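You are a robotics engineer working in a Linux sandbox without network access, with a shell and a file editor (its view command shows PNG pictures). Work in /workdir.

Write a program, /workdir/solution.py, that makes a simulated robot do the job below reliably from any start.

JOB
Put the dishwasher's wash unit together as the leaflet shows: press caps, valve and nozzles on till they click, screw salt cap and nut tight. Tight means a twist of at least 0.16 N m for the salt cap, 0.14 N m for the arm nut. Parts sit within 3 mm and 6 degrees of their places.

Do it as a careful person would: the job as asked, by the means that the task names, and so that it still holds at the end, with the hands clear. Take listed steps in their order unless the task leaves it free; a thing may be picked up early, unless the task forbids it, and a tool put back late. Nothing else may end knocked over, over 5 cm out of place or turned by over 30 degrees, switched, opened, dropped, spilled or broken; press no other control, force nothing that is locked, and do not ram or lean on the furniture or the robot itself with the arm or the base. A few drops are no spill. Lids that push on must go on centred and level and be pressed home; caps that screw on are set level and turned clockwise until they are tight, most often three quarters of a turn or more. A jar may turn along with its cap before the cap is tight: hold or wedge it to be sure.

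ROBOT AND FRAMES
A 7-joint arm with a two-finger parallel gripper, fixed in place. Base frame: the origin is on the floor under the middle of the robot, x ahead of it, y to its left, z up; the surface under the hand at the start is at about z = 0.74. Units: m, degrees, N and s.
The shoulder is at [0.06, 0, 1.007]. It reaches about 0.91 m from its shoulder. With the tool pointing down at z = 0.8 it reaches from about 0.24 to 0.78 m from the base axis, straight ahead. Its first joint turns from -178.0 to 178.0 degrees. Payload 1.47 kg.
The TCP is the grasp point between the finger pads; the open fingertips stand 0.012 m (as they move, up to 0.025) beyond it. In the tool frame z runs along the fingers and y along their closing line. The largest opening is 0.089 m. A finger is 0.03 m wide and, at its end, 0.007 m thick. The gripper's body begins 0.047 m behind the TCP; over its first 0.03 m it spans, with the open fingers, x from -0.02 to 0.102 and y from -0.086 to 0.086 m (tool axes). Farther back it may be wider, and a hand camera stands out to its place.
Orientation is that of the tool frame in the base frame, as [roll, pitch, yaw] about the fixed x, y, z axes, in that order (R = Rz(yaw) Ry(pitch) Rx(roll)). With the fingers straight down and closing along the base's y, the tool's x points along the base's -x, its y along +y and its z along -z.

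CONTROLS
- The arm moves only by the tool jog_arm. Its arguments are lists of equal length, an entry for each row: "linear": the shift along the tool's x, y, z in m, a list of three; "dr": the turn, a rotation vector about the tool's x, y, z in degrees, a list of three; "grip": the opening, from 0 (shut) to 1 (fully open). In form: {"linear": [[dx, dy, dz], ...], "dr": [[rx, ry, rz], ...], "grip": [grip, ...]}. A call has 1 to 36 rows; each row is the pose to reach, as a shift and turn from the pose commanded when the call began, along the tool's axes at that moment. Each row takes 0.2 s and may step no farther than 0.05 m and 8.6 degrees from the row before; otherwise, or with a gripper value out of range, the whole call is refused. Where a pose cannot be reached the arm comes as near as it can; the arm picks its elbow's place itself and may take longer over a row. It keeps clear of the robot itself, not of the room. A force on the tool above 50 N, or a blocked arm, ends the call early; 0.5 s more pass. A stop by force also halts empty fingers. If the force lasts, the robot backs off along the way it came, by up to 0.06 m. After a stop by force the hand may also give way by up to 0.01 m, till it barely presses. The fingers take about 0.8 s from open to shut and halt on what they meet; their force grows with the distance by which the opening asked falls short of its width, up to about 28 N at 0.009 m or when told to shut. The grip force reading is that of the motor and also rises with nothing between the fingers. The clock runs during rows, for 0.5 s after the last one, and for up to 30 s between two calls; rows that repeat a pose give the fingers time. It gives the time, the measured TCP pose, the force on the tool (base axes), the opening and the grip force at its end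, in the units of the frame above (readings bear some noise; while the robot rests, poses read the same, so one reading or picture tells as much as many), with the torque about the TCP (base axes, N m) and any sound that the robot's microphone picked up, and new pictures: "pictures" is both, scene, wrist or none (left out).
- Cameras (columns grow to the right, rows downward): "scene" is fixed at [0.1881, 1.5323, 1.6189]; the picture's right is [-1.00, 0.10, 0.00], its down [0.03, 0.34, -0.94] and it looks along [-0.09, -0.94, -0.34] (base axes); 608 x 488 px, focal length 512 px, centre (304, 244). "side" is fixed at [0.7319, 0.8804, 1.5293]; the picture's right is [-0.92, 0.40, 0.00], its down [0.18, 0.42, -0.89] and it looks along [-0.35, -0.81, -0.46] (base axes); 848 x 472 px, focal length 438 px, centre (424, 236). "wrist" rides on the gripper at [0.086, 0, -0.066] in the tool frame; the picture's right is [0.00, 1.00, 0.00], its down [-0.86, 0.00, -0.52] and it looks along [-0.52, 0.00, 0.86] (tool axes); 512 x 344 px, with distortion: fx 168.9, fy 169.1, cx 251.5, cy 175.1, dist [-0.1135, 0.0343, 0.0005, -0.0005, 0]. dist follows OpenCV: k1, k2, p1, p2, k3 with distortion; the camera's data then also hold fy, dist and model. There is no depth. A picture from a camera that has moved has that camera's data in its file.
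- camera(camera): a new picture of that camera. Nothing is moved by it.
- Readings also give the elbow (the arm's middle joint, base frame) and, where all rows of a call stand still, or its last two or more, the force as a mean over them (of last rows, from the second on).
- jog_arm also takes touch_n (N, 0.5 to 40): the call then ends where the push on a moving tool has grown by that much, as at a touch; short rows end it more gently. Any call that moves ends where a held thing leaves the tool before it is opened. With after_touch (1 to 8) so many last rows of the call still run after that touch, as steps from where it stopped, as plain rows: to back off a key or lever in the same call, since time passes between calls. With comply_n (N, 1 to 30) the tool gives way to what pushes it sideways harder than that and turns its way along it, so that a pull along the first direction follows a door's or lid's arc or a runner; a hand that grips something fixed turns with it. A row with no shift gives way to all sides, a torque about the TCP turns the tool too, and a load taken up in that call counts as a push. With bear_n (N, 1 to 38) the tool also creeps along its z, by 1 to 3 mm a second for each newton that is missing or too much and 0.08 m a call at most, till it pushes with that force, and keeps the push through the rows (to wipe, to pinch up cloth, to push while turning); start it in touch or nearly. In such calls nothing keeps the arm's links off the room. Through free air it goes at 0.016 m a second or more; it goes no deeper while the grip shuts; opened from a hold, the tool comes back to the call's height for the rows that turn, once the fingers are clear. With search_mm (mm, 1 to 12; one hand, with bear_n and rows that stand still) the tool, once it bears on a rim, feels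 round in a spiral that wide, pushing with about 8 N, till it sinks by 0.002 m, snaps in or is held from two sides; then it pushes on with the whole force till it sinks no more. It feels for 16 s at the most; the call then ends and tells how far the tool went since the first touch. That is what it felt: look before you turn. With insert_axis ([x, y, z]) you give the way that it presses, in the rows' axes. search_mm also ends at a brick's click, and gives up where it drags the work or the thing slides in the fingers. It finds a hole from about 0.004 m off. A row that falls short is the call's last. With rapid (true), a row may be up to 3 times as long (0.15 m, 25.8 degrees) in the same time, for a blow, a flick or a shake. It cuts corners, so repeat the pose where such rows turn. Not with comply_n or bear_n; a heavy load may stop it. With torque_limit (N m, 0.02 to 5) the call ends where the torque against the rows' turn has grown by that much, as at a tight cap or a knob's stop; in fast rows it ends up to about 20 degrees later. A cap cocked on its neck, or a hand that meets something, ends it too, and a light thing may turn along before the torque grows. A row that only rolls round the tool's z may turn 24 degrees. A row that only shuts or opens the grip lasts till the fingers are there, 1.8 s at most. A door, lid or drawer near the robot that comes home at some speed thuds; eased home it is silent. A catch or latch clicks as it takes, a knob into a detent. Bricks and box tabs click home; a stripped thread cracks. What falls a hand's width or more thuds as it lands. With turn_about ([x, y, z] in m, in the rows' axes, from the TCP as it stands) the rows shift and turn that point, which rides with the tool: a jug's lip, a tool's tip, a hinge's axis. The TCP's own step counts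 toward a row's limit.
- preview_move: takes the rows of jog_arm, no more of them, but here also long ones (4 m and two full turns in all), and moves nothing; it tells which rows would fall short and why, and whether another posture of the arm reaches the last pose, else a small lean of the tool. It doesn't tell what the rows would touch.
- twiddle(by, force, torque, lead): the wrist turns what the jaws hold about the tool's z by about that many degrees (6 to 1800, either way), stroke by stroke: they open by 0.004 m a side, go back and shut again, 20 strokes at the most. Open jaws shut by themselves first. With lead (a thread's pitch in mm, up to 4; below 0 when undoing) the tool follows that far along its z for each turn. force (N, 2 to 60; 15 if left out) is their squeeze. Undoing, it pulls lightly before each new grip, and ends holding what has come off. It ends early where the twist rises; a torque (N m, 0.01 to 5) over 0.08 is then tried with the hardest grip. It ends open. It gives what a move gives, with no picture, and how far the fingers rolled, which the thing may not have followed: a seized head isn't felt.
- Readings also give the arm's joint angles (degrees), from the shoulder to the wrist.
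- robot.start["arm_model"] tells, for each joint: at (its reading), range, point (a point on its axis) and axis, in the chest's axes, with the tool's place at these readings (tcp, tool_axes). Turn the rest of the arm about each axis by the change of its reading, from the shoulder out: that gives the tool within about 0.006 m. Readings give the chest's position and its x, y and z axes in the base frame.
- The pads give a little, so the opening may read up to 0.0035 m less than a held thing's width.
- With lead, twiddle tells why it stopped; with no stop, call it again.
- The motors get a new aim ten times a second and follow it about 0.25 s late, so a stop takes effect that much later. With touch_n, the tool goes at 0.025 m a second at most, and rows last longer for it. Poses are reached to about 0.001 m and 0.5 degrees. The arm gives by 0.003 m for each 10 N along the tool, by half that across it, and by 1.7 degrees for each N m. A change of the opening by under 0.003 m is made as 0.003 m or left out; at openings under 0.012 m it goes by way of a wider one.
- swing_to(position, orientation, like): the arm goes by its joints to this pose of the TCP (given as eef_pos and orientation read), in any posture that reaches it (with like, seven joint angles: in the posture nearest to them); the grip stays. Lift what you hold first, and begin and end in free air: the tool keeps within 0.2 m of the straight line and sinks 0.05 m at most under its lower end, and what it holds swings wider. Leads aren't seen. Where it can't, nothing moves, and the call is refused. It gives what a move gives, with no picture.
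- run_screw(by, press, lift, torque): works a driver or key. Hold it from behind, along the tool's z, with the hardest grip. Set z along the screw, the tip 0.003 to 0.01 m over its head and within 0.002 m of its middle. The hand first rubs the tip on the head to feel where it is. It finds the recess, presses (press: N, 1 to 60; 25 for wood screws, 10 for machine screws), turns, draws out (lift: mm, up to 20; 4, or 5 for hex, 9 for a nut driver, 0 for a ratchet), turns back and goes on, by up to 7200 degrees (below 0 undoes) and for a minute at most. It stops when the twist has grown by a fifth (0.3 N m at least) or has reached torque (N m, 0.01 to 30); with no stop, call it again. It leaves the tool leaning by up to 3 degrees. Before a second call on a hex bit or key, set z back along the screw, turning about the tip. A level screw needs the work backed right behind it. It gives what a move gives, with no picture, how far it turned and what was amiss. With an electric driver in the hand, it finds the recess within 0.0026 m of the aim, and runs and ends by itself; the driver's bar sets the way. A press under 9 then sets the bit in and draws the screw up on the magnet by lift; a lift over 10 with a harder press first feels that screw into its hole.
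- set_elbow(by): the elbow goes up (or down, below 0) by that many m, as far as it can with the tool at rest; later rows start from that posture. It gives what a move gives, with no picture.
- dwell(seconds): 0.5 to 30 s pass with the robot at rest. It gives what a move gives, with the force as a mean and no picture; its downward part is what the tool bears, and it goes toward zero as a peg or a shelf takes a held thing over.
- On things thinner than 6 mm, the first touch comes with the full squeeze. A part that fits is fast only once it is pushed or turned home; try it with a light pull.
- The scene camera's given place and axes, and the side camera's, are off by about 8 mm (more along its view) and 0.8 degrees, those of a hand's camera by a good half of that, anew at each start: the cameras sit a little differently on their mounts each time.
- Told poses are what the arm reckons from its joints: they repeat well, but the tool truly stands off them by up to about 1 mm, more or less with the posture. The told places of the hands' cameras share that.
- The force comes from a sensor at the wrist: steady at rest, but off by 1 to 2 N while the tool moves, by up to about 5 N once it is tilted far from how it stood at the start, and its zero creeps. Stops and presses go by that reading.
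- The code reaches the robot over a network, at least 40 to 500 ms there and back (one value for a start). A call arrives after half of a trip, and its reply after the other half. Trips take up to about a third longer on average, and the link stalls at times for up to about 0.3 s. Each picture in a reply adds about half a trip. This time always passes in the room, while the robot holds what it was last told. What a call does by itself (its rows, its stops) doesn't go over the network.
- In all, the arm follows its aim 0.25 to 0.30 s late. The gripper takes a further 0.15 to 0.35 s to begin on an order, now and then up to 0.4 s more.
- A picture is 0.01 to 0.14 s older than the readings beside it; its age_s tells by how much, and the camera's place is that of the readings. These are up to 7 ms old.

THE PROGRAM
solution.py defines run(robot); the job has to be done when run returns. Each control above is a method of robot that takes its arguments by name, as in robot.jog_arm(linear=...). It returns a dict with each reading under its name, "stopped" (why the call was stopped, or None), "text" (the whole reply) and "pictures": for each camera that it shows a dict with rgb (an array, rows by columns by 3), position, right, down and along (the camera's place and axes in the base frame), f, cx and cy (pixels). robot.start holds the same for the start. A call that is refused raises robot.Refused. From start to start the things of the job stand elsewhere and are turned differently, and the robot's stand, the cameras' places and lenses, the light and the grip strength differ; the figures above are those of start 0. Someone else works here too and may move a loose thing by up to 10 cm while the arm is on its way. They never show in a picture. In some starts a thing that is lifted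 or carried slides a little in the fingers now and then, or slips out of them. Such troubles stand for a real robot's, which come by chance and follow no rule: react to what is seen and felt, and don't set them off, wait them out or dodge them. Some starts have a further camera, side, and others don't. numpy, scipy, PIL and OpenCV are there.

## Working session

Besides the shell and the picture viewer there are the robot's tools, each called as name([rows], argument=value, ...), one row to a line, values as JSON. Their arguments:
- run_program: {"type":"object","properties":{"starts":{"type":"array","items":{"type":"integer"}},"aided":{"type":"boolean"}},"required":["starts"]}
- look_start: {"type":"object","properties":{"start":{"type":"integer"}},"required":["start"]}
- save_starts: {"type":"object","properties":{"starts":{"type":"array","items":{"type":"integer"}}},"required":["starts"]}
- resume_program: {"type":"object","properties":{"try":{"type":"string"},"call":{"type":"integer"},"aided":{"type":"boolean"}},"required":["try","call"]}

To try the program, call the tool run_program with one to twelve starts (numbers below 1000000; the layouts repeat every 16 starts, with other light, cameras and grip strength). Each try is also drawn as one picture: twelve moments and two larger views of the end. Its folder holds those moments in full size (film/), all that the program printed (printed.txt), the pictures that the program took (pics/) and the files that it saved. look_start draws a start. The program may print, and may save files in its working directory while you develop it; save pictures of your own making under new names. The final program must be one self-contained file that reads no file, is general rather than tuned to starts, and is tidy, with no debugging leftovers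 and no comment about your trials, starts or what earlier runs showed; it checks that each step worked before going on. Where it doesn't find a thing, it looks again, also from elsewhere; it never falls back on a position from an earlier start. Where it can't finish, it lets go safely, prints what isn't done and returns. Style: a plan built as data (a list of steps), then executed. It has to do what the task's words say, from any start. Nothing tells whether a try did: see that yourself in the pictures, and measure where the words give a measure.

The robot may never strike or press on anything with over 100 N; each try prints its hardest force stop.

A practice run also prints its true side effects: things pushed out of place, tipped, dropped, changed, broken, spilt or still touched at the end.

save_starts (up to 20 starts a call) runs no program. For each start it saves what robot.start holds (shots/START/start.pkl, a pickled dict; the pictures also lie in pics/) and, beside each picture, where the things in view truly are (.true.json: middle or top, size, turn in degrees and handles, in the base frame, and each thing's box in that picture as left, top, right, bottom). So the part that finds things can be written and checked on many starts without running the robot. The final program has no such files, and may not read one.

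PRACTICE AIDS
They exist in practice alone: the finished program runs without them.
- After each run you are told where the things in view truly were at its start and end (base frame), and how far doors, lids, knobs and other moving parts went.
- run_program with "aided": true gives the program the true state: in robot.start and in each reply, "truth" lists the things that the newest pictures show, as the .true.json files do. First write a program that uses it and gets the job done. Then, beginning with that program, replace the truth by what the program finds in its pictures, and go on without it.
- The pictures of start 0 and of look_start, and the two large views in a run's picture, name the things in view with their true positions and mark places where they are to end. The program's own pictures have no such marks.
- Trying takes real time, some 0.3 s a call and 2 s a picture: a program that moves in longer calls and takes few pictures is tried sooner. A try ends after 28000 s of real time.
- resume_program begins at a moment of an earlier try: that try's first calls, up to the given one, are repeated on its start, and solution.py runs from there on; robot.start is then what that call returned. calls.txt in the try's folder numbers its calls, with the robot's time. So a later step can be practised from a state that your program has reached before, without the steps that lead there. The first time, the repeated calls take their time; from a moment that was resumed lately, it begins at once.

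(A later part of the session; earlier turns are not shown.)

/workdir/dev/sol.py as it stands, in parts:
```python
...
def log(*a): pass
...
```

```bash
cd /workdir && sed -n 628,760p runs/011_start32/log.txt | cut -c1-190
```

```text
  #388 t963 jog_arm 7  p[509.3, -194.5, 883.6] F[-0.2, -0.9, 3.0] Tz-0.01 w15.9/28 j3,7 -1,-120
   X slid e [1.81 0.04] d 0.6 F [1.51 0.14] 3.4
  #389 t964 jog_arm 3  p[509.3, -194.4, 883.6] F[0.0, -0.8, 3.2] Tz-0.01 w15.9/28 j3,7 -1,-120
  #390 picture
   base [ 0.04 -0.   -0.08] 0.01 1.0 82
   arm [-0.44  0.2   0.71] yaw 0.72 lean 1.9 0.61 110 1
   X begin e [ 1.53 -0.24] d 0.6 F [1.34 0.2 ] 3.5
  #391 t967 jog_arm 5  p[509.4, -194.4, 883.2] F[-0.5, 0.0, 8.5] Tz-0.01 w15.9/28 j3,7 -1,-120
   X push12 e [1.52 0.01] d 1.0 F [ 0.65 -0.11] 9.0
  #392 t969 jog_arm 5  p[509.0, -195.5, 882.0] F[1.6, -2.0, 12.7] Tz-0.03 w15.9/28 j3,7 -1,-121
   X push19 e [ 2.53 -0.18] d 2.2 F [2.43 0.65] 14.1
  #393 t971 jog_arm 5  p[507.4, -195.3, 876.6] F[1.5, -1.5, 12.5] Tz-0.05 w15.9/29 j3,7 -1,-121
   X push23 e [ 2.31 -1.82] d 7.6 F [2.3  2.05] 12.8
   sinks 0.7
  #394 t973 jog_arm 6  p[507.0, -195.2, 877.2] F[0.6, -2.1, 4.2] Tz-0.04 w15.9/28 j3,7 -1,-121
  #395 t975 jog_arm 1  p[507.1, -195.3, 878.4] F[-0.3, 0.2, 0.0] Tz-0.02 w25.2/0 j3,7 -1,-121
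  #396 t977 jog_arm 3  p[507.1, -195.7, 902.0] F[-0.3, 0.3, -0.2] Tz-0.01 w25.2/0 j3,7 -1,-121
  #397 picture
   base [-0.1  -0.01 -0.19] 0.01 0.99 84
   arm [-0.87  0.23  0.19] yaw -2.93 lean 0.4 0.8 167 1
   press aim [-0.58  2.05  0.05]
  #398 t979 jog_arm 1  p[507.1, -195.7, 902.1] F[-0.1, 0.3, -0.2] Tz-0.01 w0.0/21 j3,7 -1,-121
  #399 t980 jog_arm 2  p[506.7, -193.4, 902.0] F[-0.3, 0.5, -0.6] Tz-0.02 w0.0/22 j3,7 -1,-121
  #400 t984 jog_arm 15 {'touch_n': 3} p[507.1, -194.0, 885.9] F[-0.2, 0.2, 1.0] Tz-0.01 w0.0/22 j3,7 -1,-121 stopped in row 14: the force on the tool changed by as much as was asked; the com
   top met [ 0.57 -0.53 -1.99]
  #401 t986 jog_arm 5  p[506.8, -193.8, 884.9] F[0.6, -0.3, 6.9] Tz-0.01 w0.0/21 j3,7 -1,-120
   press 12 F [ 0.74 -0.82  7.28] at [ 0.27 -0.33 -2.99]
  #402 t988 jog_arm 6  p[506.1, -194.3, 884.1] F[0.5, -1.2, 13.5] Tz-0.02 w0.0/21 j3,7 -1,-120
   press 19 F [ 0.81 -1.4  14.03] at [-0.43 -0.83 -3.79]
  #403 t990 jog_arm 6  p[506.1, -194.1, 883.6] F[-0.4, 0.2, 21.9] Tz0.01 w0.0/22 j3,7 -1,-120
   press 26 F [-0.41 -0.17 22.58] at [-0.43 -0.63 -4.29]
  #404 t992 jog_arm 5  p[506.1, -194.1, 883.2] F[-0.7, -0.2, 28.7] Tz0.01 w0.0/22 j3,7 -1,-120
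   press 32 F [-0.5  -0.69 29.34] at [-0.43 -0.63 -4.69]
  #405 t994 jog_arm 5  p[506.0, -194.2, 882.7] F[-0.4, 0.5, 34.6] Tz0.01 w0.0/21 j3,7 -1,-120
   press 38 F [-0.36  0.04 35.22] at [-0.53 -0.73 -5.19]
  #406 t996 jog_arm 5  p[506.0, -194.2, 882.4] F[-0.8, -0.3, 38.9] Tz0.03 w0.0/22 j3,7 -1,-120
   press 43 F [-0.78 -0.67 39.56] at [-0.53 -0.73 -5.49]
  #407 t1000 jog_arm 14  p[505.5, -194.1, 883.8] F[0.3, 0.4, 13.0] Tz-0.02 w0.0/22 j3,7 -1,-120
  #408 t1002 jog_arm 5  p[502.3, -192.3, 919.9] F[-0.2, 0.4, -0.3] Tz-0.02 w0.0/22 j3,7 -1,-120
  #409 picture
   base [ 0.05 -0.05 -0.1 ] -0.03 1.0 88
   arm [-0.48  0.    0.14] yaw -3.61 lean 1.2 0.74 134 1
   check [ 0.51  1.45 -0.  ] 0.0 0.0
  #410 t1009 jog_arm 27  p[511.0, -106.7, 917.7] F[-0.4, 0.3, -0.2] Tz-0.01 w0.0/22 j3,7 -3,80
  #411 picture
   base [ 0.13 -0.24 -0.06] 0.0 1.0 95
   arm [ 0.3   0.56 -0.55] yaw -3.93 lean 0.6 0.73 122 1
   check [ 0.11  0.09 -0.  ] 0.0 0.0
  #412 t1015 jog_arm 21  p[445.5, -255.2, 917.7] F[-0.4, 0.6, -0.2] Tz-0.01 w0.0/22 j3,7 -11,-81
  #413 picture
   base [-0.23  0.7  -0.03] 0.04 1.0 70
   arm [ 0.15  0.45 -0.05] yaw -4.01 lean 0.1 0.76 119 1
   check [-1.01 -1.12 -0.  ] 0.0 0.0
   TROUBLE the blue nozzle does not show in its place
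  #414 t1017 jog_arm 1  p[445.5, -255.1, 917.7] F[-0.5, 0.6, -0.3] Tz-0.02 w10.0/0 j3,7 -11,-81
  #415 t1019 jog_arm 5  p[446.3, -254.8, 963.0] F[-0.2, 0.2, -0.1] Tz-0.02 w10.0/0 j3,7 -11,-80
  #416 t1021 jog_arm 5  p[445.9, -254.3, 1119.1] F[-0.3, 0.5, -0.5] Tz-0.01 w10.0/0 j3,7 -11,-80
  #417 t1024 swing_t 0 {'position': [0.39, -0.22, 1.12], 'orientation': [180.0, 0.0, -33.38], 'like': [-33.38, 0.0, 0.0, 100.0, 0.0, 80.0, 0.0]} p[393.7, -220.0, 1120.0] F[-0.4, 0.4, 0.1] Tz
  #418 t1027 jog_arm 11  p[364.9, -172.4, 898.2] F[0.1, 0.5, -1.3] Tz-0.04 w10.0/0 j3,7 -2,2
  #419 picture
  #420 t1030 jog_arm 8  p[534.9, -194.4, 897.9] F[-0.2, 0.7, -1.0] Tz-0.02 w10.0/0 j3,7 22,70
  #421 picture
  #422 t1034 jog_arm 10  p[550.3, -85.5, 898.7] F[0.2, 0.4, -1.2] Tz-0.03 w10.0/0 j3,7 24,-0
  #423 picture
  #424 t1037 jog_arm 7  p[406.6, -42.9, 898.2] F[0.4, 0.2, -1.1] Tz-0.03 w10.0/0 j3,7 20,-16
  #425 picture
   base [-0.15 -0.16 -0.22] 0.02 0.98 119
   arm [0.31 0.05 0.  ] yaw -4.17 lean 0.2 0.86 216 1
   on seat 0.17
  #426 t1040 jog_arm 8  p[361.0, -205.1, 899.5] F[0.0, 1.1, -1.3] Tz-0.07 w10.0/0 j3,7 13,-9
  #427 picture
  #428 t1043 jog_arm 8  p[527.9, -241.2, 898.7] F[0.0, 1.0, -1.0] Tz-0.03 w10.0/0 j3,7 42,73
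  #429 picture
  #430 t1047 jog_arm 10  p[553.1, -134.5, 898.9] F[0.2, 0.4, -1.3] Tz-0.04 w10.0/0 j3,7 59,6
  #431 picture
  #432 t1050 jog_arm 7  p[414.3, -78.3, 898.5] F[0.5, 0.4, -0.9] Tz-0.04 w10.0/0 j3,7 43,-32
  #433 picture
  #434 t1058 jog_arm 16  p[317.1, -469.0, 806.5] F[-0.2, 0.3, 0.0] Tz-0.01 w10.0/0 j3,7 35,16
  #435 picture
   nadir [-0.01 -0.05 -0.12] 0.98 0.98
  #436 t1061 jog_arm 6  p[359.3, -544.8, 824.6] F[-0.2, 0.5, -0.3] Tz-0.01 w24.8/0 j3,7 31,14
  #437 t1064 jog_arm 8 {'touch_n': 6} p[359.6, -545.6, 794.6] F[-0.5, 0.4, 0.1] Tz-0.01 w24.8/0 j3,7 31,15
  #438 picture
   hover [ 0.11  0.54 -0.29] 0.96
  #439 t1067 jog_arm 6 {'touch_n': 4} p[359.2, -544.7, 773.2] F[-0.2, 0.7, -0.2] Tz-0.01 w24.8/0 j3,7 30,16
  #440 t1068 jog_arm 1  p[359.4, -544.7, 773.5] F[-0.2, 0.4, -0.2] Tz-0.01 w15.9/28 j3,7 30,16
   in hand [ 0.3   0.03 29.5 ] roll 0 tilt 0
  #441 picture
  #442 t1075 jog_arm 26  p[506.1, -192.3, 894.8] F[-0.1, 0.5, -0.4] Tz-0.02 w15.9/28 j3,7 78,-81
  #443 picture
   slid -0.25 0.8 0.79
   base [ 0.21  0.01 -0.1 ] -0.04 1.0 74
   arm [-0.81  0.3   0.46] yaw -4.02 lean 0.5 0.68 111 1
  #444 t1078 jog_arm 5  p[506.3, -196.4, 886.2] F[-0.2, 1.8, 2.5] Tz-0.03 w15.9/28 j3,7 76,-81
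   over [0.85 0.88] 76.7
  #445 t1080 jog_arm 17 {'touch_n': 3} p[504.8, -197.7, 886.5] F[0.0, 1.3, 1.1] Tz-0.02 w15.9/28 j3,7 76,-81 stopped in row 6: the force on the tool changed by as much as was asked; the comm
   down [-0.61 -0.17] 77.0 F [ 0.2 -0.5 -1.4]
  #446 picture
   base [ 0.02 -0.    0.07] 0.02 1.0 73
   arm [-0.27  0.31  0.03] yaw -4.13 lean 1.2 0.6 101 1
   X touch e [ 4.73 -0.56] d -2.8 F [0.49 0.22] -1.4
  #447 t1082 jog_arm 4  p[505.3, -197.6, 885.6] F[-0.2, 1.1, 5.2] Tz-0.01 w15.9/28 j3,7 76,-81
  #448 picture
   base [0.08 0.   0.08] -0.03 1.0 72
   arm [-0.36  0.26  0.35] yaw -4.13 lean 1.6 0.55 94 6
   X loaded e [ 4.58 -0.13] d -1.9 F [ 0.67 -0.16] 2.8
  #449 t1085 jog_arm 7  p[505.3, -196.2, 885.7] F[-0.8, -1.5, 5.9] Tz0.01 w15.9/28 j3,7 76,-81
   X slid e [ 3.34 -0.19] d -2.0 F [ 3.32 -0.48] 3.4
  #450 t1087 jog_arm 3  p[505.4, -196.1, 885.7] F[-1.2, -1.3, 5.7] Tz0.01 w15.9/28 j3,7 76,-81
  #451 picture
   base [-0.38 -0.01  0.11] 0.02 1.0 73
   arm [-0.45  0.21  0.46] yaw -4.36 lean 1.8 0.58 96 6
   X missed e [3.11 0.42] d -2.0 F [ 3.31 -0.66] 3.4
  #452 t1089 jog_arm 4  p[505.0, -196.3, 885.8] F[-0.5, -0.9, 4.2] Tz0.00 w15.9/28 j3,7 76,-81
  #453 t1092 jog_arm 7  p[504.6, -193.4, 895.1] F[-0.2, 0.4, -0.5] Tz-0.02 w15.9/28 j3,7 78,-82
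  #454 picture
   slid -0.25 0.81 0.79
   base [0.36 0.01 0.16] -0.02 1.0 74
   arm [-0.8   0.08  0.34] yaw -5.07 lean 0.3 0.68 116 1
  #455 t1094 jog_arm 5  p[505.2, -197.1, 886.3] F[0.0, 1.5, 2.1] Tz-0.03 w15.9/27 j3,7 76,-82
   over [0.4  0.38] 76.8
  #456 t1097 jog_arm 17 {'touch_n': 3} p[505.1, -197.5, 886.4] F[-0.2, 1.2, 1.2] Tz-0.03 w15.9/28 j3,7 76,-81 stopped in row 8: the force on the tool changed by as much as was asked; the com
   down [ 0.25 -0.06] 76.9 F [-0.2 -0.3 -0.9]
  #457 picture
   base [-0.31 -0.33 -0.06] 0.02 1.0 73
   arm [-0.51  0.18  0.59] yaw -4.19 lean 1.6 0.61 96 1
   X touch e [ 3.98 -0.14] d -2.7 F [ 0.31 -0.19] -0.9
  #458 t1099 jog_arm 4  p[504.1, -197.4, 885.8] F[-0.8, 0.6, 5.1] Tz0.00 w15.9/28 j3,7 76,-81
  #459 picture
   base [-0.03 -0.   -0.13] 0.0 1.0 72
   arm [-0.38  0.33  0.19] yaw -3.84 lean 1.3 0.56 93 6
   X loaded e [ 4.15 -1.23] d -2.1 F [ 0.83 -0.5 ] 2.9
  #460 t1102 jog_arm 7  p[504.6, -195.4, 886.3] F[-0.1, -2.1, 5.4] Tz0.02 w15.9/28 j3,7 76,-81
```

```bash
cd /workdir && sed -n 606,628p runs/011_start32/log.txt | cut -c1-190; cat dev/view.py; cd dev; python3 view.py 011_start32 full 390 397 409 411 | tail -2
```

```text
  #378 t943 jog_arm 6 {'touch_n': 4} p[413.0, -427.9, 774.1] F[-0.1, 0.5, -0.4] Tz-0.01 w25.5/0 j3,7 -22,-12
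  #379 t945 jog_arm 1  p[413.1, -427.8, 774.0] F[0.0, 0.0, -0.1] Tz-0.01 w15.9/28 j3,7 -22,-12
   in hand [-0.07  0.39 30.  ] roll 0 tilt 0
  #380 picture
  #381 t952 jog_arm 26  p[508.5, -192.4, 895.7] F[-0.4, 0.2, -0.3] Tz-0.01 w15.9/28 j3,7 -1,-120
  #382 picture
   slid 0.25 0.77 0.77
   base [-0.08 -0.   -0.05] -0.03 1.0 83
   arm [-0.87  0.21  1.09] yaw 0.71 lean 0.5 0.75 120 1
  #383 t954 jog_arm 5  p[509.1, -196.7, 887.3] F[-0.4, 0.6, -0.4] Tz0.00 w15.9/28 j3,7 -1,-120
   over [-0.34  0.67] 77.3
  #384 t958 jog_arm 17 {'touch_n': 3} p[509.6, -197.8, 883.8] F[-0.4, 0.5, 0.7] Tz-0.01 w15.9/28 j3,7 -1,-121 stopped in row 11: the force on the tool changed by as much as was asked; the co
   down [ 0.21 -0.42] 73.8 F [ 0.  -0.1  1.1]
  #385 picture
   base [ 0.33  0.01 -0.03] 0.01 1.0 81
   arm [0.14 0.14 1.47] yaw 0.71 lean 1.4 0.63 97 1
   X touch e [ 5.41 -0.24] d 0.4 F [ 0.1 -0. ] 1.1
  #386 t960 jog_arm 3  p[509.4, -197.9, 883.6] F[0.4, 0.4, 2.7] Tz-0.01 w15.9/28 j3,7 -1,-121
  #387 picture
   base [-0.06 -0.   -0.16] -0.01 1.0 81
   arm [-0.24  0.18  1.2 ] yaw 0.4 lean 2.2 0.64 96 1
   X loaded e [ 5.16 -0.01] d 0.6 F [0.11 0.73] 3.2
  #388 t963 jog_arm 7  p[509.3, -194.5, 883.6] F[-0.2, -0.9, 3.0] Tz-0.01 w15.9/28 j3,7 -1,-120
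from data import *
import os
def pic(run,n):
    d=f'/workdir/runs/{run}/';p,R,w,*o=pickle.load(open(d+'cal.pkl','rb'))
    r=pickle.load(open(d+f'p{n:04d}.pkl','rb'));P=Picture(r,Calibration(Pose(p,R),o[0] if o else (0,0,0),w));P.reply=r;P.raw=r['pictures']['wrist']['rgb'];return P
def crop(P,at=None,half=48,k=5,bodies=(),label=''):
    u,v=P.project(P.tool([0,0,.025]) if at is None else at).round().astype(int)
    u=np.clip(u,half,512-half);v=np.clip(v,half,344-half)
    im=cv2.resize(P.raw[v-half:v+half,u-half:u+half,::-1],None,fx=k,fy=k,interpolation=cv2.INTER_CUBIC)
    for b in bodies:
        for a,c in P.outline(b)[1]: cv2.circle(im,(int(round((a-u+half+.5)*k-.5)),int(round((c-v+half+.5)*k-.5))),1,(255,0,255),-1)
    cv2.putText(im,str(label),(3,14),0,.5,(0,255,255),1);return im
def sheet(ims,cols,name='a'):
    ims=list(ims);ims+=[ims[0]*0]*(-len(ims)%cols)
    cv2.imwrite(f'/workdir/pics/{name}.png',np.vstack([np.hstack(ims[i:i+cols]) for i in range(0,len(ims),cols)]))
if __name__=='__main__':
    run=sys.argv[1];ns=[int(x) for x in sys.argv[3:]]
    if sys.argv[2]=='full': sheet([cv2.putText(pic(run,n).raw[:300,:,::-1].copy(),str(n),(3,14),0,.5,(0,255,255),1) for n in ns],min(3,len(ns)))
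    else: sheet([crop(pic(run,n),half=int(sys.argv[2]),k=max(2,160//int(sys.argv[2])),label=n) for n in ns],min(4,len(ns)))
```

View /workdir/pics/a.png

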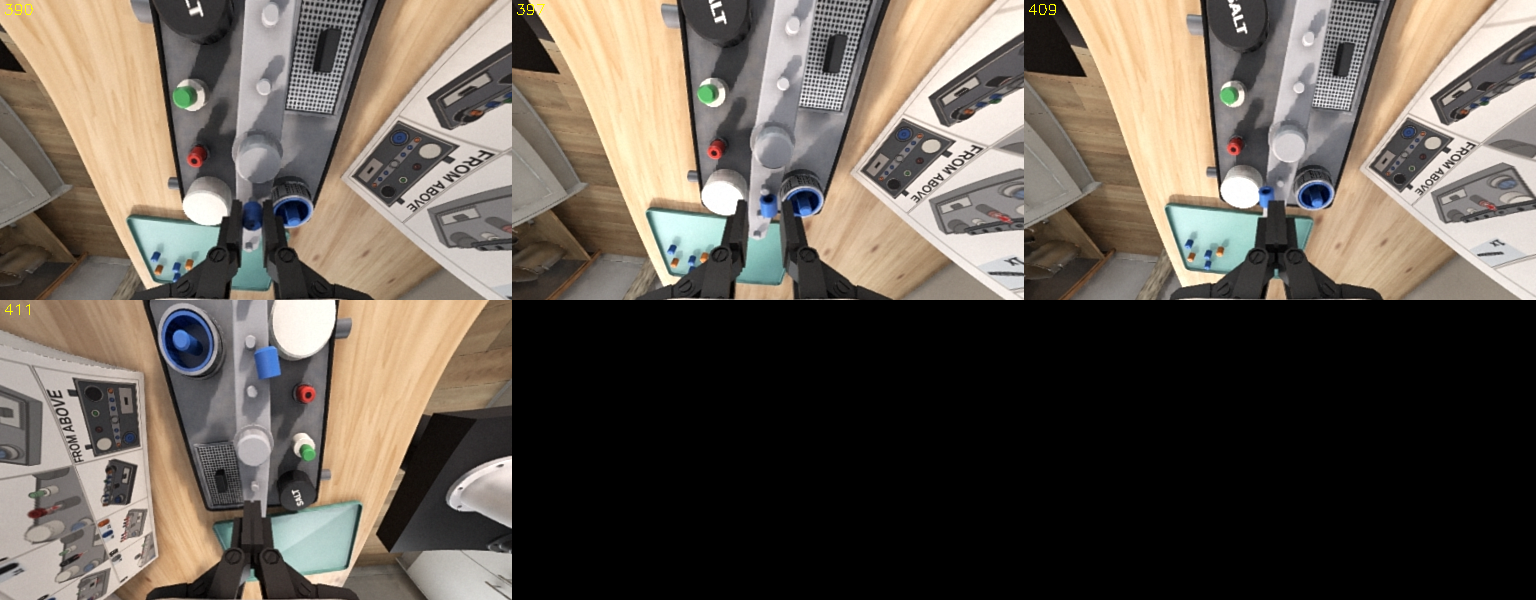

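```bash
cd /workdir && cat > dev/noz2.py <<'EOF'
import re,glob,sys,numpy as np
num=lambda s:[float(x) for x in re.findall(r'-?\d+\.?\d*',s)]
rows=[]
for f in sorted(glob.glob(f'/workdir/runs/{sys.argv[1]}_start*/log.txt')):
    h='';cur=None;roll=tilt=0;over=None;yaw=0
    for i,l in enumerate(open(f)):
        if l.startswith('====='): h=l; cur=None
        if (sys.argv[2] if len(sys.argv)>2 else 'nozzle') not in h: continue
        if 'in hand' in l: tilt=num(l)[-1]
        if l.startswith('   arm'): yaw=num(l)[3]
        if l.startswith('   X touch'): cur=dict(run=f.split('/')[3][9:],line=i+1,x=num(h)[0],tilt=tilt,out='',yaw=yaw); rows.append(cur)
        if cur is None: continue
        if l.startswith('   X'):
            t=l.split()[1]; cur[t]=num(l[l.index(' e '):])
            if t=='missed': cur['out']+='miss '
        if 'heard' in l: cur['out']+='H '
        if 'top met' in l: cur['out']+='P%.1f '%num(l)[2]
        if 'sinks' in l: cur['out']+='s%.2f '%num(l)[0]
        if 'TROUBLE' in l: cur['out']+='! '; cur=None
def g(c,k): 
    return '%5.1f %4.1f d%4.1f F%4.1f %4.1f %2.0f'%tuple(c[k][:6]) if k in c else ' '*30
for c in rows:
    print(f"{c['run']:>2} {c['line']:4} {c['x']:4.0f} t{c['tilt']:2.0f} y{c['yaw']%180 if 20<c['yaw']%180<160 else (c['yaw']+90)%180-90:4.0f}|{g(c,'loaded')[:17]}|{g(c,'begin') if 'begin' in c else g(c,'missed')}|{g(c,'push12')}|{g(c,'push23') if 'push23' in c else g(c,'push19')}| {c['out']}")
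EOF
python3 dev/noz2.py 011
```

```text
17  826  -45 t 0 y   2|  4.2  2.2 d 0.5 |  0.6  0.2 d 0.5 F 0.7  0.2  3|  0.6  0.4 d 0.8 F 1.5 -0.1  8|  0.8  1.0 d 1.4 F 1.5  0.3 19| s0.00 miss 
17  861  -45 t 0 y   1|  3.1 -2.1 d 0.6 | -1.2 -2.2 d 1.6 F-0.1 -0.2  3|                              |                              | miss 
17  888  -45 t 0 y   2|  3.2 -1.5 d 0.9 | -1.0 -2.2 d 1.3 F 0.7 -0.2  3|                              |                              | miss ! 
17  952  -45 t 0 y   3|  4.0 -0.8 d 0.4 | -0.5 -2.2 d 1.2 F 0.8 -0.6  3|                              |                              | miss 
17  979  -45 t 0 y   3|  3.5 -1.8 d 0.9 | -0.9 -2.3 d 1.8 F 1.2 -0.9  3|                              |                              | miss 
17 1006  -45 t 0 y   5|  4.0 -0.9 d 0.9 | -0.5 -2.8 d 1.3 F-0.4 -0.1  3|                              |                              | miss ! 
17 1069  -45 t 0 y   7|  3.8  0.7 d 0.5 |  0.5 -1.2 d 1.1 F 1.4 -0.6  3|  0.9 -1.2 d 2.5 F 1.8 -0.1  7|  0.9 -1.0 d 8.5 F 5.5  0.4 13| H 
17 1119   45 t 0 y  11|  4.1 -0.4 d 0.7 |  0.6 -2.0 d 0.8 F 1.6 -0.6  4|  0.7 -2.5 d 1.9 F 0.4  0.5  7|  0.8 -2.5 d 4.6 F 0.0 -0.2 19| s0.20 P6.0 H 
17 1418   77 t 0 y  13|  4.5 -0.4 d 2.1 |  1.1 -0.9 d 2.9 F 0.6  0.1  4|  1.1 -0.7 d 4.1 F-0.8  0.0  8|  1.1 -0.8 d 9.4 F-1.2  0.1 18| s0.34 H 
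17 1695  109 t 0 y  14|  4.0  0.4 d 3.7 |  0.7 -1.8 d 4.3 F 1.3 -0.1  4|  1.0 -2.2 d 6.1 F-1.2  0.1  7|  0.8 -2.0 d10.1 F-0.5 -0.0 19| s0.21 P3.0 H 
18  688  -45 t 0 y  -0|  4.4 -0.6 d 0.4 | -0.1  0.1 d 1.2 F-1.1  0.4  4| -0.3  0.6 d 2.3 F 0.8 -0.3  7| -0.8  0.6 d 9.0 F 3.1 -0.6 13| H 
18  738   45 t 0 y   1|  5.3 -0.5 d 0.7 | -0.3 -0.4 d 1.0 F 0.2  0.1  4| -0.3 -0.7 d 2.1 F-0.8  0.6  8| -0.4 -0.8 d 4.6 F-0.5  0.6 19| s0.17 P6.3 H 
18  809  -77 t 0 y  -1|  4.0  0.4 d 1.9 | -0.4  0.1 d 2.3 F 1.9 -0.3  3| -0.1 -0.2 d 3.7 F 1.6  0.1  8|  0.1  0.4 d 5.9 F 1.4  0.0 18| s0.13 P-2.5 ! 
18  915  -77 t 0 y  -3|  4.0  0.2 d 1.8 | -0.2  0.4 d 2.4 F 0.9 -0.1  3| -0.0  0.2 d 3.1 F 1.4 -0.1  8| -0.1 -0.2 d 4.8 F 3.2 -0.5 18| s0.05 miss 
18  950  -77 t 0 y  -3|  4.1  0.4 d 2.3 | -0.1  0.6 d 2.6 F 1.0 -0.2  3| -0.0  1.1 d 3.7 F 1.9 -0.5  8|  0.4  0.6 d 5.6 F 3.4 -0.3 18| s0.10 miss 
18  985  -77 t 0 y  -3|  3.7  1.4 d 2.4 |  0.8  1.2 d 2.4 F 3.5 -0.1  4|  0.9  0.9 d 4.1 F 3.3  0.0  7|  1.2  0.4 d 6.1 F 2.5 -0.1 19| s0.13 ! 
18 1258 -109 t 0 y  -2|  3.6  1.0 d 3.1 |  0.2  0.7 d 4.0 F 2.6 -0.0  3|  0.1  1.2 d 5.9 F 2.7 -0.2  7| -0.1  2.2 d12.8 F 8.1 -0.2 12| H 
18 1308  109 t 0 y  -1|  3.7  0.0 d 3.6 |  0.8  0.2 d 4.8 F 1.1 -0.1  4|  0.7 -0.7 d 6.5 F 1.7  0.1  8|  0.5 -1.2 d13.4 F-4.7  0.4 12| H 
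19  672  -45 t 0 y   1|  4.0 -0.6 d 0.3 |  1.6 -0.5 d 0.7 F 1.2 -0.3  4|  1.5 -0.2 d 1.0 F 2.0 -0.7  9|  3.7 -1.1 d 4.9 F 2.7  2.0 16| s0.31 ! 
19  749  -45 t 0 y  -0|  3.6  0.5 d 0.5 |  0.6  1.9 d 0.6 F 1.1  0.1  3| -0.3  1.1 d 2.3 F-0.5 -0.1  8| -0.1  1.1 d 4.6 F-0.0  0.3 19| s0.20 P6.0 H 
19  818   45 t 0 y  -4|  3.5  0.5 d 0.4 |  1.4 -0.1 d 0.9 F 1.1 -0.6  3|  1.2 -0.1 d 1.9 F 2.2 -0.2  7|  1.4  0.5 d 5.1 F 1.0 -0.5 17| s0.24 P5.8 H 
19  885  -77 t 0 y  -0|  4.6  0.6 d 1.9 |  0.6 -0.2 d 2.6 F 0.4  0.2  4|  0.6 -0.3 d 3.9 F 0.7  0.4  8|  0.5 -0.7 d 6.9 F-0.5  1.0 18| s0.21 P4.6 H 
19 1083 -109 t 0 y  -4|  3.5  0.3 d 3.4 |  0.9 -0.0 d 3.7 F 1.9  0.6  4|  1.0 -0.2 d 5.7 F 0.8  0.8  7|  0.9 -0.9 d 9.5 F 0.7  0.7 18| s0.24 P3.3 H 
19 1152  109 t 0 y  -6|  4.5 -1.2 d 3.1 |  1.7 -0.5 d 3.4 F 2.9 -0.4  3|  1.8  0.3 d 5.3 F 2.7 -0.7  7|  2.0  1.2 d 9.2 F 3.0 -0.9 17| s0.25 P3.6 H 
21  661  -45 t 0 y   1|  4.2 -0.3 d 1.0 |  0.5 -0.5 d 2.0 F 0.2  0.5  3|  0.5 -0.2 d 3.2 F-0.1 -0.5  8|  0.2 -1.4 d 9.6 F 0.5  1.3 16| H 
21  711   45 t 0 y  -3|  5.0  0.1 d 0.7 |  0.9  0.2 d 1.3 F 0.3  0.7  4|  0.6  0.3 d 2.4 F 1.2 -0.5  9|  0.7  0.0 d 5.0 F 0.8  0.1 19| s0.19 P6.6 H 
21  780  -77 t 0 y   1|  5.0 -0.5 d 1.9 |  0.8 -0.4 d 2.3 F 0.8  0.0  3|  0.8 -0.9 d 3.9 F 0.1  0.4  8|  0.6 -0.6 d 7.1 F 0.7  0.2 19| s0.20 P5.5 H 
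21  849   77 t 0 y  -2|  4.5 -1.2 d 2.0 |  0.8 -0.1 d 2.3 F 2.3  0.3  4|  0.7  0.1 d 3.9 F 1.9 -0.2  8|  1.0 -0.3 d 7.3 F 0.6  0.2 20| s0.21 P5.2 H 
21  918 -109 t 0 y   1|  3.8  0.2 d 3.3 |  1.3  0.1 d 4.1 F 2.0  0.2  3|  1.2 -0.6 d 6.5 F 2.4  0.7  8|  1.2 -2.6 d13.6 F 2.1  1.1 13| H 
21  968  109 t 0 y   0|  3.8 -0.4 d 3.6 |  1.4  0.3 d 4.4 F 2.4 -0.2  3|  1.5  0.7 d 6.2 F 1.8 -0.4  7|  1.3  2.6 d14.0 F 1.3 -0.8 14| H 
22  635  -45 t 0 y  -2|  4.7 -0.3 d 0.5 |  0.1  0.1 d 1.0 F 2.4  0.6  3|  0.3 -0.1 d 2.2 F 3.0  0.3  8|  0.4 -0.1 d 5.2 F 2.9  0.8 18| s0.23 P4.8 H 
22  704   45 t 0 y  -6|  2.6  0.3 d 0.4 |  0.1  0.4 d 1.5 F 1.7  0.1  4|  0.5  0.6 d 2.4 F-0.2 -0.3  7|  0.1  1.4 d 8.6 F-2.1 -1.0 15| H 
22  754  -77 t 0 y  -3|  3.2  0.2 d 2.4 |  0.6 -0.6 d 3.2 F 2.8  0.4  3|  0.8 -0.6 d 4.5 F 3.8  0.3  7|  0.4 -2.0 d11.7 F 6.3  0.9 13| H 
22  804   77 t 0 y  -5|  3.7 -0.4 d 2.3 |  0.7 -0.4 d 2.4 F 0.3  0.5  3|  0.8  0.0 d 4.3 F-0.4 -0.1  8|  0.7  0.3 d 7.4 F-0.6  0.4 18| s0.22 P3.7 H 
22  873 -109 t 0 y  -2|  3.5 -0.9 d 3.6 |  1.4 -0.1 d 3.8 F 4.0  0.1  3|  1.6 -0.4 d 5.6 F 4.0  0.3  6|  1.4 -1.0 d 9.0 F 5.5  0.4 16| s0.21 P-2.4 ! 
22  979 -109 t 0 y  -4|  4.2 -2.1 d 3.8 |  1.4 -2.2 d 4.0 F 2.8  0.4  4|                              |                              | miss 
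22 1006 -109 t 0 y  -4|  3.7 -0.2 d 3.9 |  1.5  0.3 d 3.9 F 3.4  0.3  3|  1.9 -0.1 d 5.0 F 4.2  0.5  7|  1.9 -0.3 d 7.5 F 5.1  0.7 17| s0.08 miss 
22 1041 -109 t 0 y  -0|  2.7 -9.8 d 3.9 | -0.6 -10.3 d 4.1 F 1.9 -0.0  4|                              |                              | miss ! 
22 1105 -109 t 0 y   0|  3.6 -0.2 d 4.0 |  0.2 -0.4 d 4.7 F 2.5 -0.1  3|  0.3 -0.9 d 6.1 F 3.4  0.1  6|  0.1 -1.8 d10.7 F 4.8  0.3 16| s0.28 P1.7 H 
23  904  -45 t 0 y  -0|  3.0 -0.7 d 0.6 | -0.2  0.7 d 1.0 F 1.5 -0.3  3| -0.3  0.8 d 2.1 F 3.8 -0.7  8|  0.0  0.8 d 3.9 F 3.3 -0.9 18| s0.14 P-2.1 ! 
23 1010  -45 t 0 y   2|  3.4  1.1 d-1.8 | -1.3 -1.3 d-1.9 F 0.1 -0.9  4| -2.6 -1.7 d-1.1 F-0.8 -1.6  8| -3.0 -2.1 d 0.2 F 0.2 -1.5 20| s0.08 miss 
23 1045  -45 t 0 y   4|  3.2 -1.0 d-4.7 | -0.2 -0.7 d-1.3 F 1.5 -1.0  1|  0.2 -0.9 d-0.6 F 2.0 -0.4  7|  0.5 -0.3 d 0.7 F 3.8 -1.1 18| s0.06 miss 
23 1080  -45 t 0 y   8|  3.4 -0.7 d-2.1 | -0.4 -2.0 d-1.9 F 0.6 -0.8  4| -2.1 -2.9 d-1.1 F-0.9 -0.7  9| -2.6 -3.3 d 0.2 F 0.3 -1.1 20| s0.07 miss ! 
23 1153  -45 t 0 y  12|  4.3 -1.6 d-6.4 | -0.6 -1.5 d-2.3 F 0.9 -1.4  0| -0.2 -1.2 d-1.6 F 1.2 -0.8  6|  0.6 -0.8 d-0.3 F 2.1 -0.5 18| s0.05 miss 
23 1188  -45 t 0 y  15|  4.5  1.5 d-2.4 |  0.0  0.9 d-2.5 F-0.4 -0.2  4| -1.2  0.9 d-1.7 F-1.2 -0.5  8| -1.2  0.5 d-0.5 F-0.4 -1.6 18| s0.08 miss 
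23 1223  -45 t 0 y  19|  3.8 -1.2 d-2.4 | -1.5 -2.7 d-2.5 F-0.5 -1.1  3|                              |                              | miss ! 
23 1384   45 t 0 y  21|  4.1  0.2 d 0.6 | -0.2 -0.4 d 1.5 F 1.1  0.7  4| -0.0 -0.6 d 2.6 F 0.3  1.0  7| -0.0 -1.2 d 8.9 F-2.7  1.8 14| H 
23 1434  -77 t 0 y  17|  3.2  0.3 d 2.0 |  0.8  0.6 d 2.6 F 2.9  0.7  3|  1.1  0.5 d 4.1 F 2.9  0.6  6|  0.4  2.3 d11.6 F 3.8 -0.5 13| H 
23 1484   77 t 0 y  20|  3.8  0.6 d 1.9 |  1.4  0.9 d 2.6 F 1.3 -0.1  3|  1.4 -0.1 d 4.2 F 0.1  0.6  8|  1.3 -0.5 d 7.2 F-0.4  0.3 17| s0.23 P4.6 H 
23 1553 -109 t 0 y  17|  4.3 -0.4 d 3.0 |  1.1  0.2 d 3.5 F 2.9  0.1  3|  1.1  0.9 d 5.7 F 3.2  0.1  6|  1.2  2.0 d 9.6 F 4.2  0.2 16| s0.26 P3.1 H 
23 1622  109 t 0 y  19|  4.4  1.0 d 3.3 |  1.6  0.6 d 4.3 F 1.2 -0.3  4|  1.6  0.1 d 5.7 F 0.2  0.1  7|  1.5 -0.5 d10.1 F-0.4  0.1 18| s0.23 P3.5 H 
24  690  -45 t 0 y  -1|  3.4  0.2 d 0.4 |  0.1 -0.4 d 0.8 F 1.4  0.1  4|  0.3 -0.4 d 2.3 F 0.5  0.3  9|  0.1 -0.0 d 4.5 F-0.4 -0.3 18| s0.21 P5.5 H 
24  759   45 t 0 y  -1|  3.9  1.3 d 0.6 | -0.1  1.1 d 0.9 F 1.3 -0.0  4| -0.0  1.0 d 2.2 F 0.4  0.8  9| -0.1  1.1 d 4.6 F 2.4 -0.1 18| s0.21 P5.2 H 
24  829  -77 t 0 y  -1|  4.8  0.8 d 2.1 |  0.9  0.2 d 2.4 F-0.6  0.1  4|  0.8  0.0 d 4.1 F-0.3  0.2  8|  1.0  0.1 d 7.1 F-0.3 -0.2 19| s0.20 P4.3 H 
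24  898   77 t 0 y   0|  4.5  0.4 d 1.7 |  0.3  3.5 d 2.4 F 2.3 -0.3  3|                              |                              | miss 
24  925   77 t 0 y   3|  4.0 -2.4 d 2.0 |  0.8  0.0 d 2.3 F 3.3 -0.4  3|  1.1 -0.6 d 4.2 F 1.7  0.2  8|  0.8 -0.3 d11.0 F 4.2 -0.7 13| H 
24  975 -109 t 0 y   1|  4.7  0.2 d 3.4 |  1.8 -0.1 d 3.5 F 1.3 -0.1  3|  1.9 -0.1 d 5.9 F 1.9 -0.1  8|  1.7  0.1 d 9.5 F 0.4 -0.3 19| s0.21 P3.3 H 
24 1046  109 t 0 y   1|  4.0 -0.1 d 3.0 |  0.9  0.4 d 3.6 F 3.1  0.0  3|  0.9  0.5 d 5.4 F 3.5  0.0  7|  0.8  0.1 d 9.4 F 3.4  0.1 17| s0.23 P2.7 H 
29  626  -45 t 0 y  -0|  4.1  0.0 d 0.2 |  0.4 -0.5 d 0.6 F 1.3  0.1  3|  0.5 -0.0 d 2.2 F 1.0 -0.7  8|  0.5  0.7 d 5.1 F 0.9 -1.3 17| s0.26 P5.8 H 
29  693   45 t 0 y   6|  3.8 -0.1 d 0.4 | -0.1 -0.3 d 0.8 F 1.4  0.3  3| -0.0 -0.2 d 1.9 F 0.6  0.2  8|  0.4 -1.1 d 3.4 F 0.6  1.4 18| s0.12 miss 
29  728   45 t 0 y   6|  4.5 -1.0 d 0.8 |  2.8 -0.5 d 0.8 F 2.5 -0.5  4|                              |                              | miss 
29  755   45 t 0 y   6|  5.3 -1.0 d 1.3 |  4.0 -1.6 d 1.3 F 3.2 -0.2  4|                              |                              | miss ! 
29  821   45 t 0 y   4|  5.2  0.8 d 0.4 | -0.2 -0.2 d 0.6 F-0.4  0.3  3|  0.1 -0.8 d 1.8 F-0.3  0.9  8|  0.1 -0.9 d 4.3 F 0.5  0.9 18| s0.19 P6.0 H 
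29  890  -77 t 0 y  -2|  4.4  0.1 d 1.9 |  1.0 -0.3 d 2.1 F 1.6 -0.1  3|  0.7  0.5 d 3.8 F 1.3 -0.7  7|  1.0  1.2 d 6.1 F 0.9 -1.0 18| s0.16 P-3.7 ! 
29  996  -77 t 0 y   1|  5.5  0.1 d-4.7 |  2.4 -0.3 d-4.7 F 0.3  0.0  3|                              |                              | miss 
29 1022  -77 t 0 y   1|  7.3 -2.6 d-4.4 |  5.2 -2.5 d-4.4 F 1.0  0.3  3|                              |                              | miss 
29 1048  -77 t 0 y   2|  6.8 -0.7 d-4.4 |  6.0 -1.2 d-3.9 F 3.2 -1.0  4|                              |                              | miss ! 
29 1111  -77 t 0 y   2|  3.9  0.4 d-5.2 |  0.8  1.0 d-5.1 F 1.5  0.0  3|  0.2  1.1 d-4.0 F 0.2 -0.0  7| -5.8  2.8 d 4.0 F-4.1 -0.9 14| s0.73 P5.7 ! 
29 1374 -109 t 0 y   3|  4.0 -0.1 d 3.5 |  1.1 -0.5 d 4.4 F 2.6 -0.3  3|  1.1 -0.2 d 6.3 F 2.2 -0.3  7|  0.8  2.6 d13.6 F 2.5 -0.9 13| H 
29 1424  109 t 0 y   5|  4.5  0.9 d 3.3 |  0.8  0.2 d 3.8 F 2.9  0.3  3|  0.9 -0.4 d 5.6 F 2.0  0.7  6|  0.5 -2.6 d13.4 F 1.8  1.1 12| H 
30  672  -45 t 0 y  -0|  4.2  0.2 d 0.4 |  0.3  1.2 d 1.1 F 0.8 -0.2  3|  0.5  1.5 d 2.2 F 0.6 -0.5  8|  0.6  1.3 d 5.5 F 0.7  0.1 20| s0.21 P5.9 H 
30  739   45 t 0 y   3|  4.0  0.9 d 0.3 |  0.5  1.1 d 1.2 F 1.8  0.5  3|  0.6  0.9 d 2.5 F 1.4 -0.2  9|  0.5  1.1 d 5.4 F 1.6 -0.6 20| s0.20 P5.7 H 
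30  806  -77 t 0 y  -1|  5.0 -0.7 d 1.7 |  0.7  0.5 d 2.7 F 0.3 -0.3  4|  0.5  0.8 d 4.3 F 0.5 -0.4  7|  0.6  0.7 d 8.2 F 0.1  0.2 19| s0.26 P4.5 H 
30  873   77 t 0 y   2|  4.8  1.3 d 1.8 |  1.6  0.1 d 2.4 F 1.3  0.3  4|  1.6  0.1 d 3.9 F 0.8  0.1  8|  1.5 -0.1 d 7.0 F 0.8  0.2 18| s0.20 P4.6 H 
30  942 -109 t 0 y  -2|  4.5 -0.1 d 3.6 |  1.5 -0.0 d 4.0 F 1.6  0.1  4|  1.4  0.4 d 5.9 F 1.6 -0.5  7|  1.0  0.8 d10.3 F 0.9 -0.2 18| s0.25 P3.0 H 
30 1009  109 t 0 y   1|  4.3 -0.1 d 3.4 |  1.5 -0.2 d 3.8 F 2.8  0.2  4|  1.4 -0.3 d 6.1 F 2.4  0.7  8|  1.2 -1.8 d13.6 F 1.0  1.5 14| H 
31  616  -45 t 0 y  -0|  4.1  0.1 d 0.5 |  0.2 -0.3 d 1.0 F 1.7  0.1  3|  0.3  0.1 d 2.4 F 1.6 -0.3  9|  0.3  0.3 d 5.0 F 2.4 -0.0 19| s0.20 P6.1 H 
31  687   45 t 0 y  -1|  3.9 -0.3 d 0.4 | -0.0  0.1 d 1.6 F-0.2 -0.3  4|  0.1 -0.1 d 2.7 F-1.1  0.4  8| -0.2  0.3 d 8.4 F-4.1 -0.6 15| H 
31  737  -77 t 0 y  -0|  4.0 -0.1 d 1.8 |  0.1 -0.3 d 2.5 F 2.1  0.4  3|  0.0 -0.3 d 4.0 F 2.6  0.2  7| -0.1 -1.4 d10.8 F 4.7  0.9 14| H 
32  622  -45 t 0 y   1|  5.2 -0.0 d 0.6 |  1.5 -0.2 d 0.6 F 1.3  0.2  4|  1.5  0.0 d 1.0 F 0.7 -0.1  9|  2.3 -1.8 d 7.6 F 2.3  2.0 13| s0.70 P-2.0 ! 
32  728  -45 t 0 y  -4|  4.6 -0.1 d-1.9 |  3.1  0.4 d-2.0 F 3.3 -0.7  3|                              |                              | miss 
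32  754  -45 t 0 y  -4|  4.2 -1.2 d-2.1 |  1.8  0.3 d-2.5 F 3.0  0.2  3|  2.6  0.1 d-1.0 F 3.6  0.4  9|  2.9 -0.3 d 0.0 F 3.1 -0.8 23| s0.07 miss 
32  789  -45 t 0 y  -9|  4.2  3.8 d-6.3 |  0.8  3.7 d-5.8 F 2.8 -0.5  4|                              |                              | miss ! 
32  852  -45 t 0 y  -9|  4.9  3.3 d-6.5 |  2.5  2.9 d-6.2 F 2.9 -0.8  3|                              |                              | miss 
32  878  -45 t 0 y  -9|  6.2  1.0 d-6.0 |  4.1  1.4 d-5.6 F 4.2  0.5  4|                              |                              | miss 
32  904  -45 t 0 y  -8|  4.0  1.8 d-5.5 |  3.5  1.7 d-5.6 F 3.7  0.5  3|                              |                              | miss ! 
32  967  -45 t 0 y  -8|  5.5  1.4 d-6.5 |  3.7  1.3 d-6.7 F 4.6  0.5  3|                              |                              | miss 
32  993  -45 t 0 y  -8|  6.3  0.6 d-6.0 |  5.7  0.5 d-5.9 F 3.9  1.3  3|                              |                              | miss 
32 1019  -45 t 0 y  -9|  5.9  1.7 d-6.1 |  4.8  1.8 d-6.3 F 4.4  0.2  4|                              |                              | miss ! 
32 1082  -45 t 0 y  -9|  5.2  1.1 d-5.8 |  4.6  1.1 d-5.6 F 2.5  0.9  4|                              |                              | miss 
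32 1108  -45 t 0 y  -9|  6.4  0.8 d-5.5 |  5.4  1.5 d-5.1 F 4.1 -0.0  4|                              |                              | miss 
32 1134  -45 t 0 y  -9|  6.2  1.7 d-5.1 |  4.6  1.1 d-5.2 F 4.5  1.7  3|                              |                              | miss ! 
32 1197  -45 t 0 y  -8|  5.7  0.9 d-6.5 |  5.0  0.8 d-6.3 F 3.4  1.1  3|                              |                              | miss 
32 1223  -45 t 0 y  -9|  5.8  1.6 d-6.5 |  4.0  1.3 d-6.4 F 4.4  0.2  4|                              |                              | miss 
32 1249  -45 t 0 y  -9|  5.2  1.3 d-6.1 |  4.3  1.8 d-6.1 F 4.3  1.1  3|                              |                              | miss ! 
32 1294   45 t 0 y -10|  4.0 -0.7 d 0.8 |  0.4 -0.8 d 1.4 F 0.1 -0.3  3|  0.4 -1.1 d 2.6 F 0.3  0.6  9|  0.3 -0.9 d 4.8 F 0.5 -0.9 19| s0.16 P6.0 H 
32 1365  -77 t 0 y  -6|  5.2  0.2 d 1.9 |  2.5  0.4 d 1.9 F 1.4 -0.1  4|                              |                              | miss 
32 1392  -77 t 0 y  -6|  5.1 -0.2 d 1.9 |  1.1  0.9 d 2.1 F 0.7 -0.1  3|  1.2  0.6 d 3.9 F 0.3  0.3  8|  1.4  0.5 d 7.2 F 0.0 -0.3 18| s0.24 P4.4 H 
32 1461   77 t 0 y -12|  4.2 -0.3 d 1.7 |  1.0 -0.3 d 2.5 F 0.1 -0.0  3|  0.9 -0.3 d 4.1 F 0.1  0.1  8|  0.8  0.2 d 7.2 F 0.1 -0.8 18| s0.22 P4.5 H 
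32 1530 -109 t 0 y  -7|  4.7 -0.3 d 3.5 |  1.5 -0.0 d 3.5 F 1.2  0.1  3|  1.7  0.1 d 5.7 F 0.9  0.1  7|  1.5 -1.3 d 9.5 F 1.9  0.5 17| s0.25 P3.4 H 
32 1599  109 t 0 y -11|  4.4  0.9 d 3.4 |  1.1 -0.0 d 3.9 F 1.7 -0.4  4|  1.0 -0.2 d 5.4 F 0.3 -0.1  7|  1.0  0.6 d 9.5 F-0.1 -1.1 18| s0.21 P3.3 H 
```

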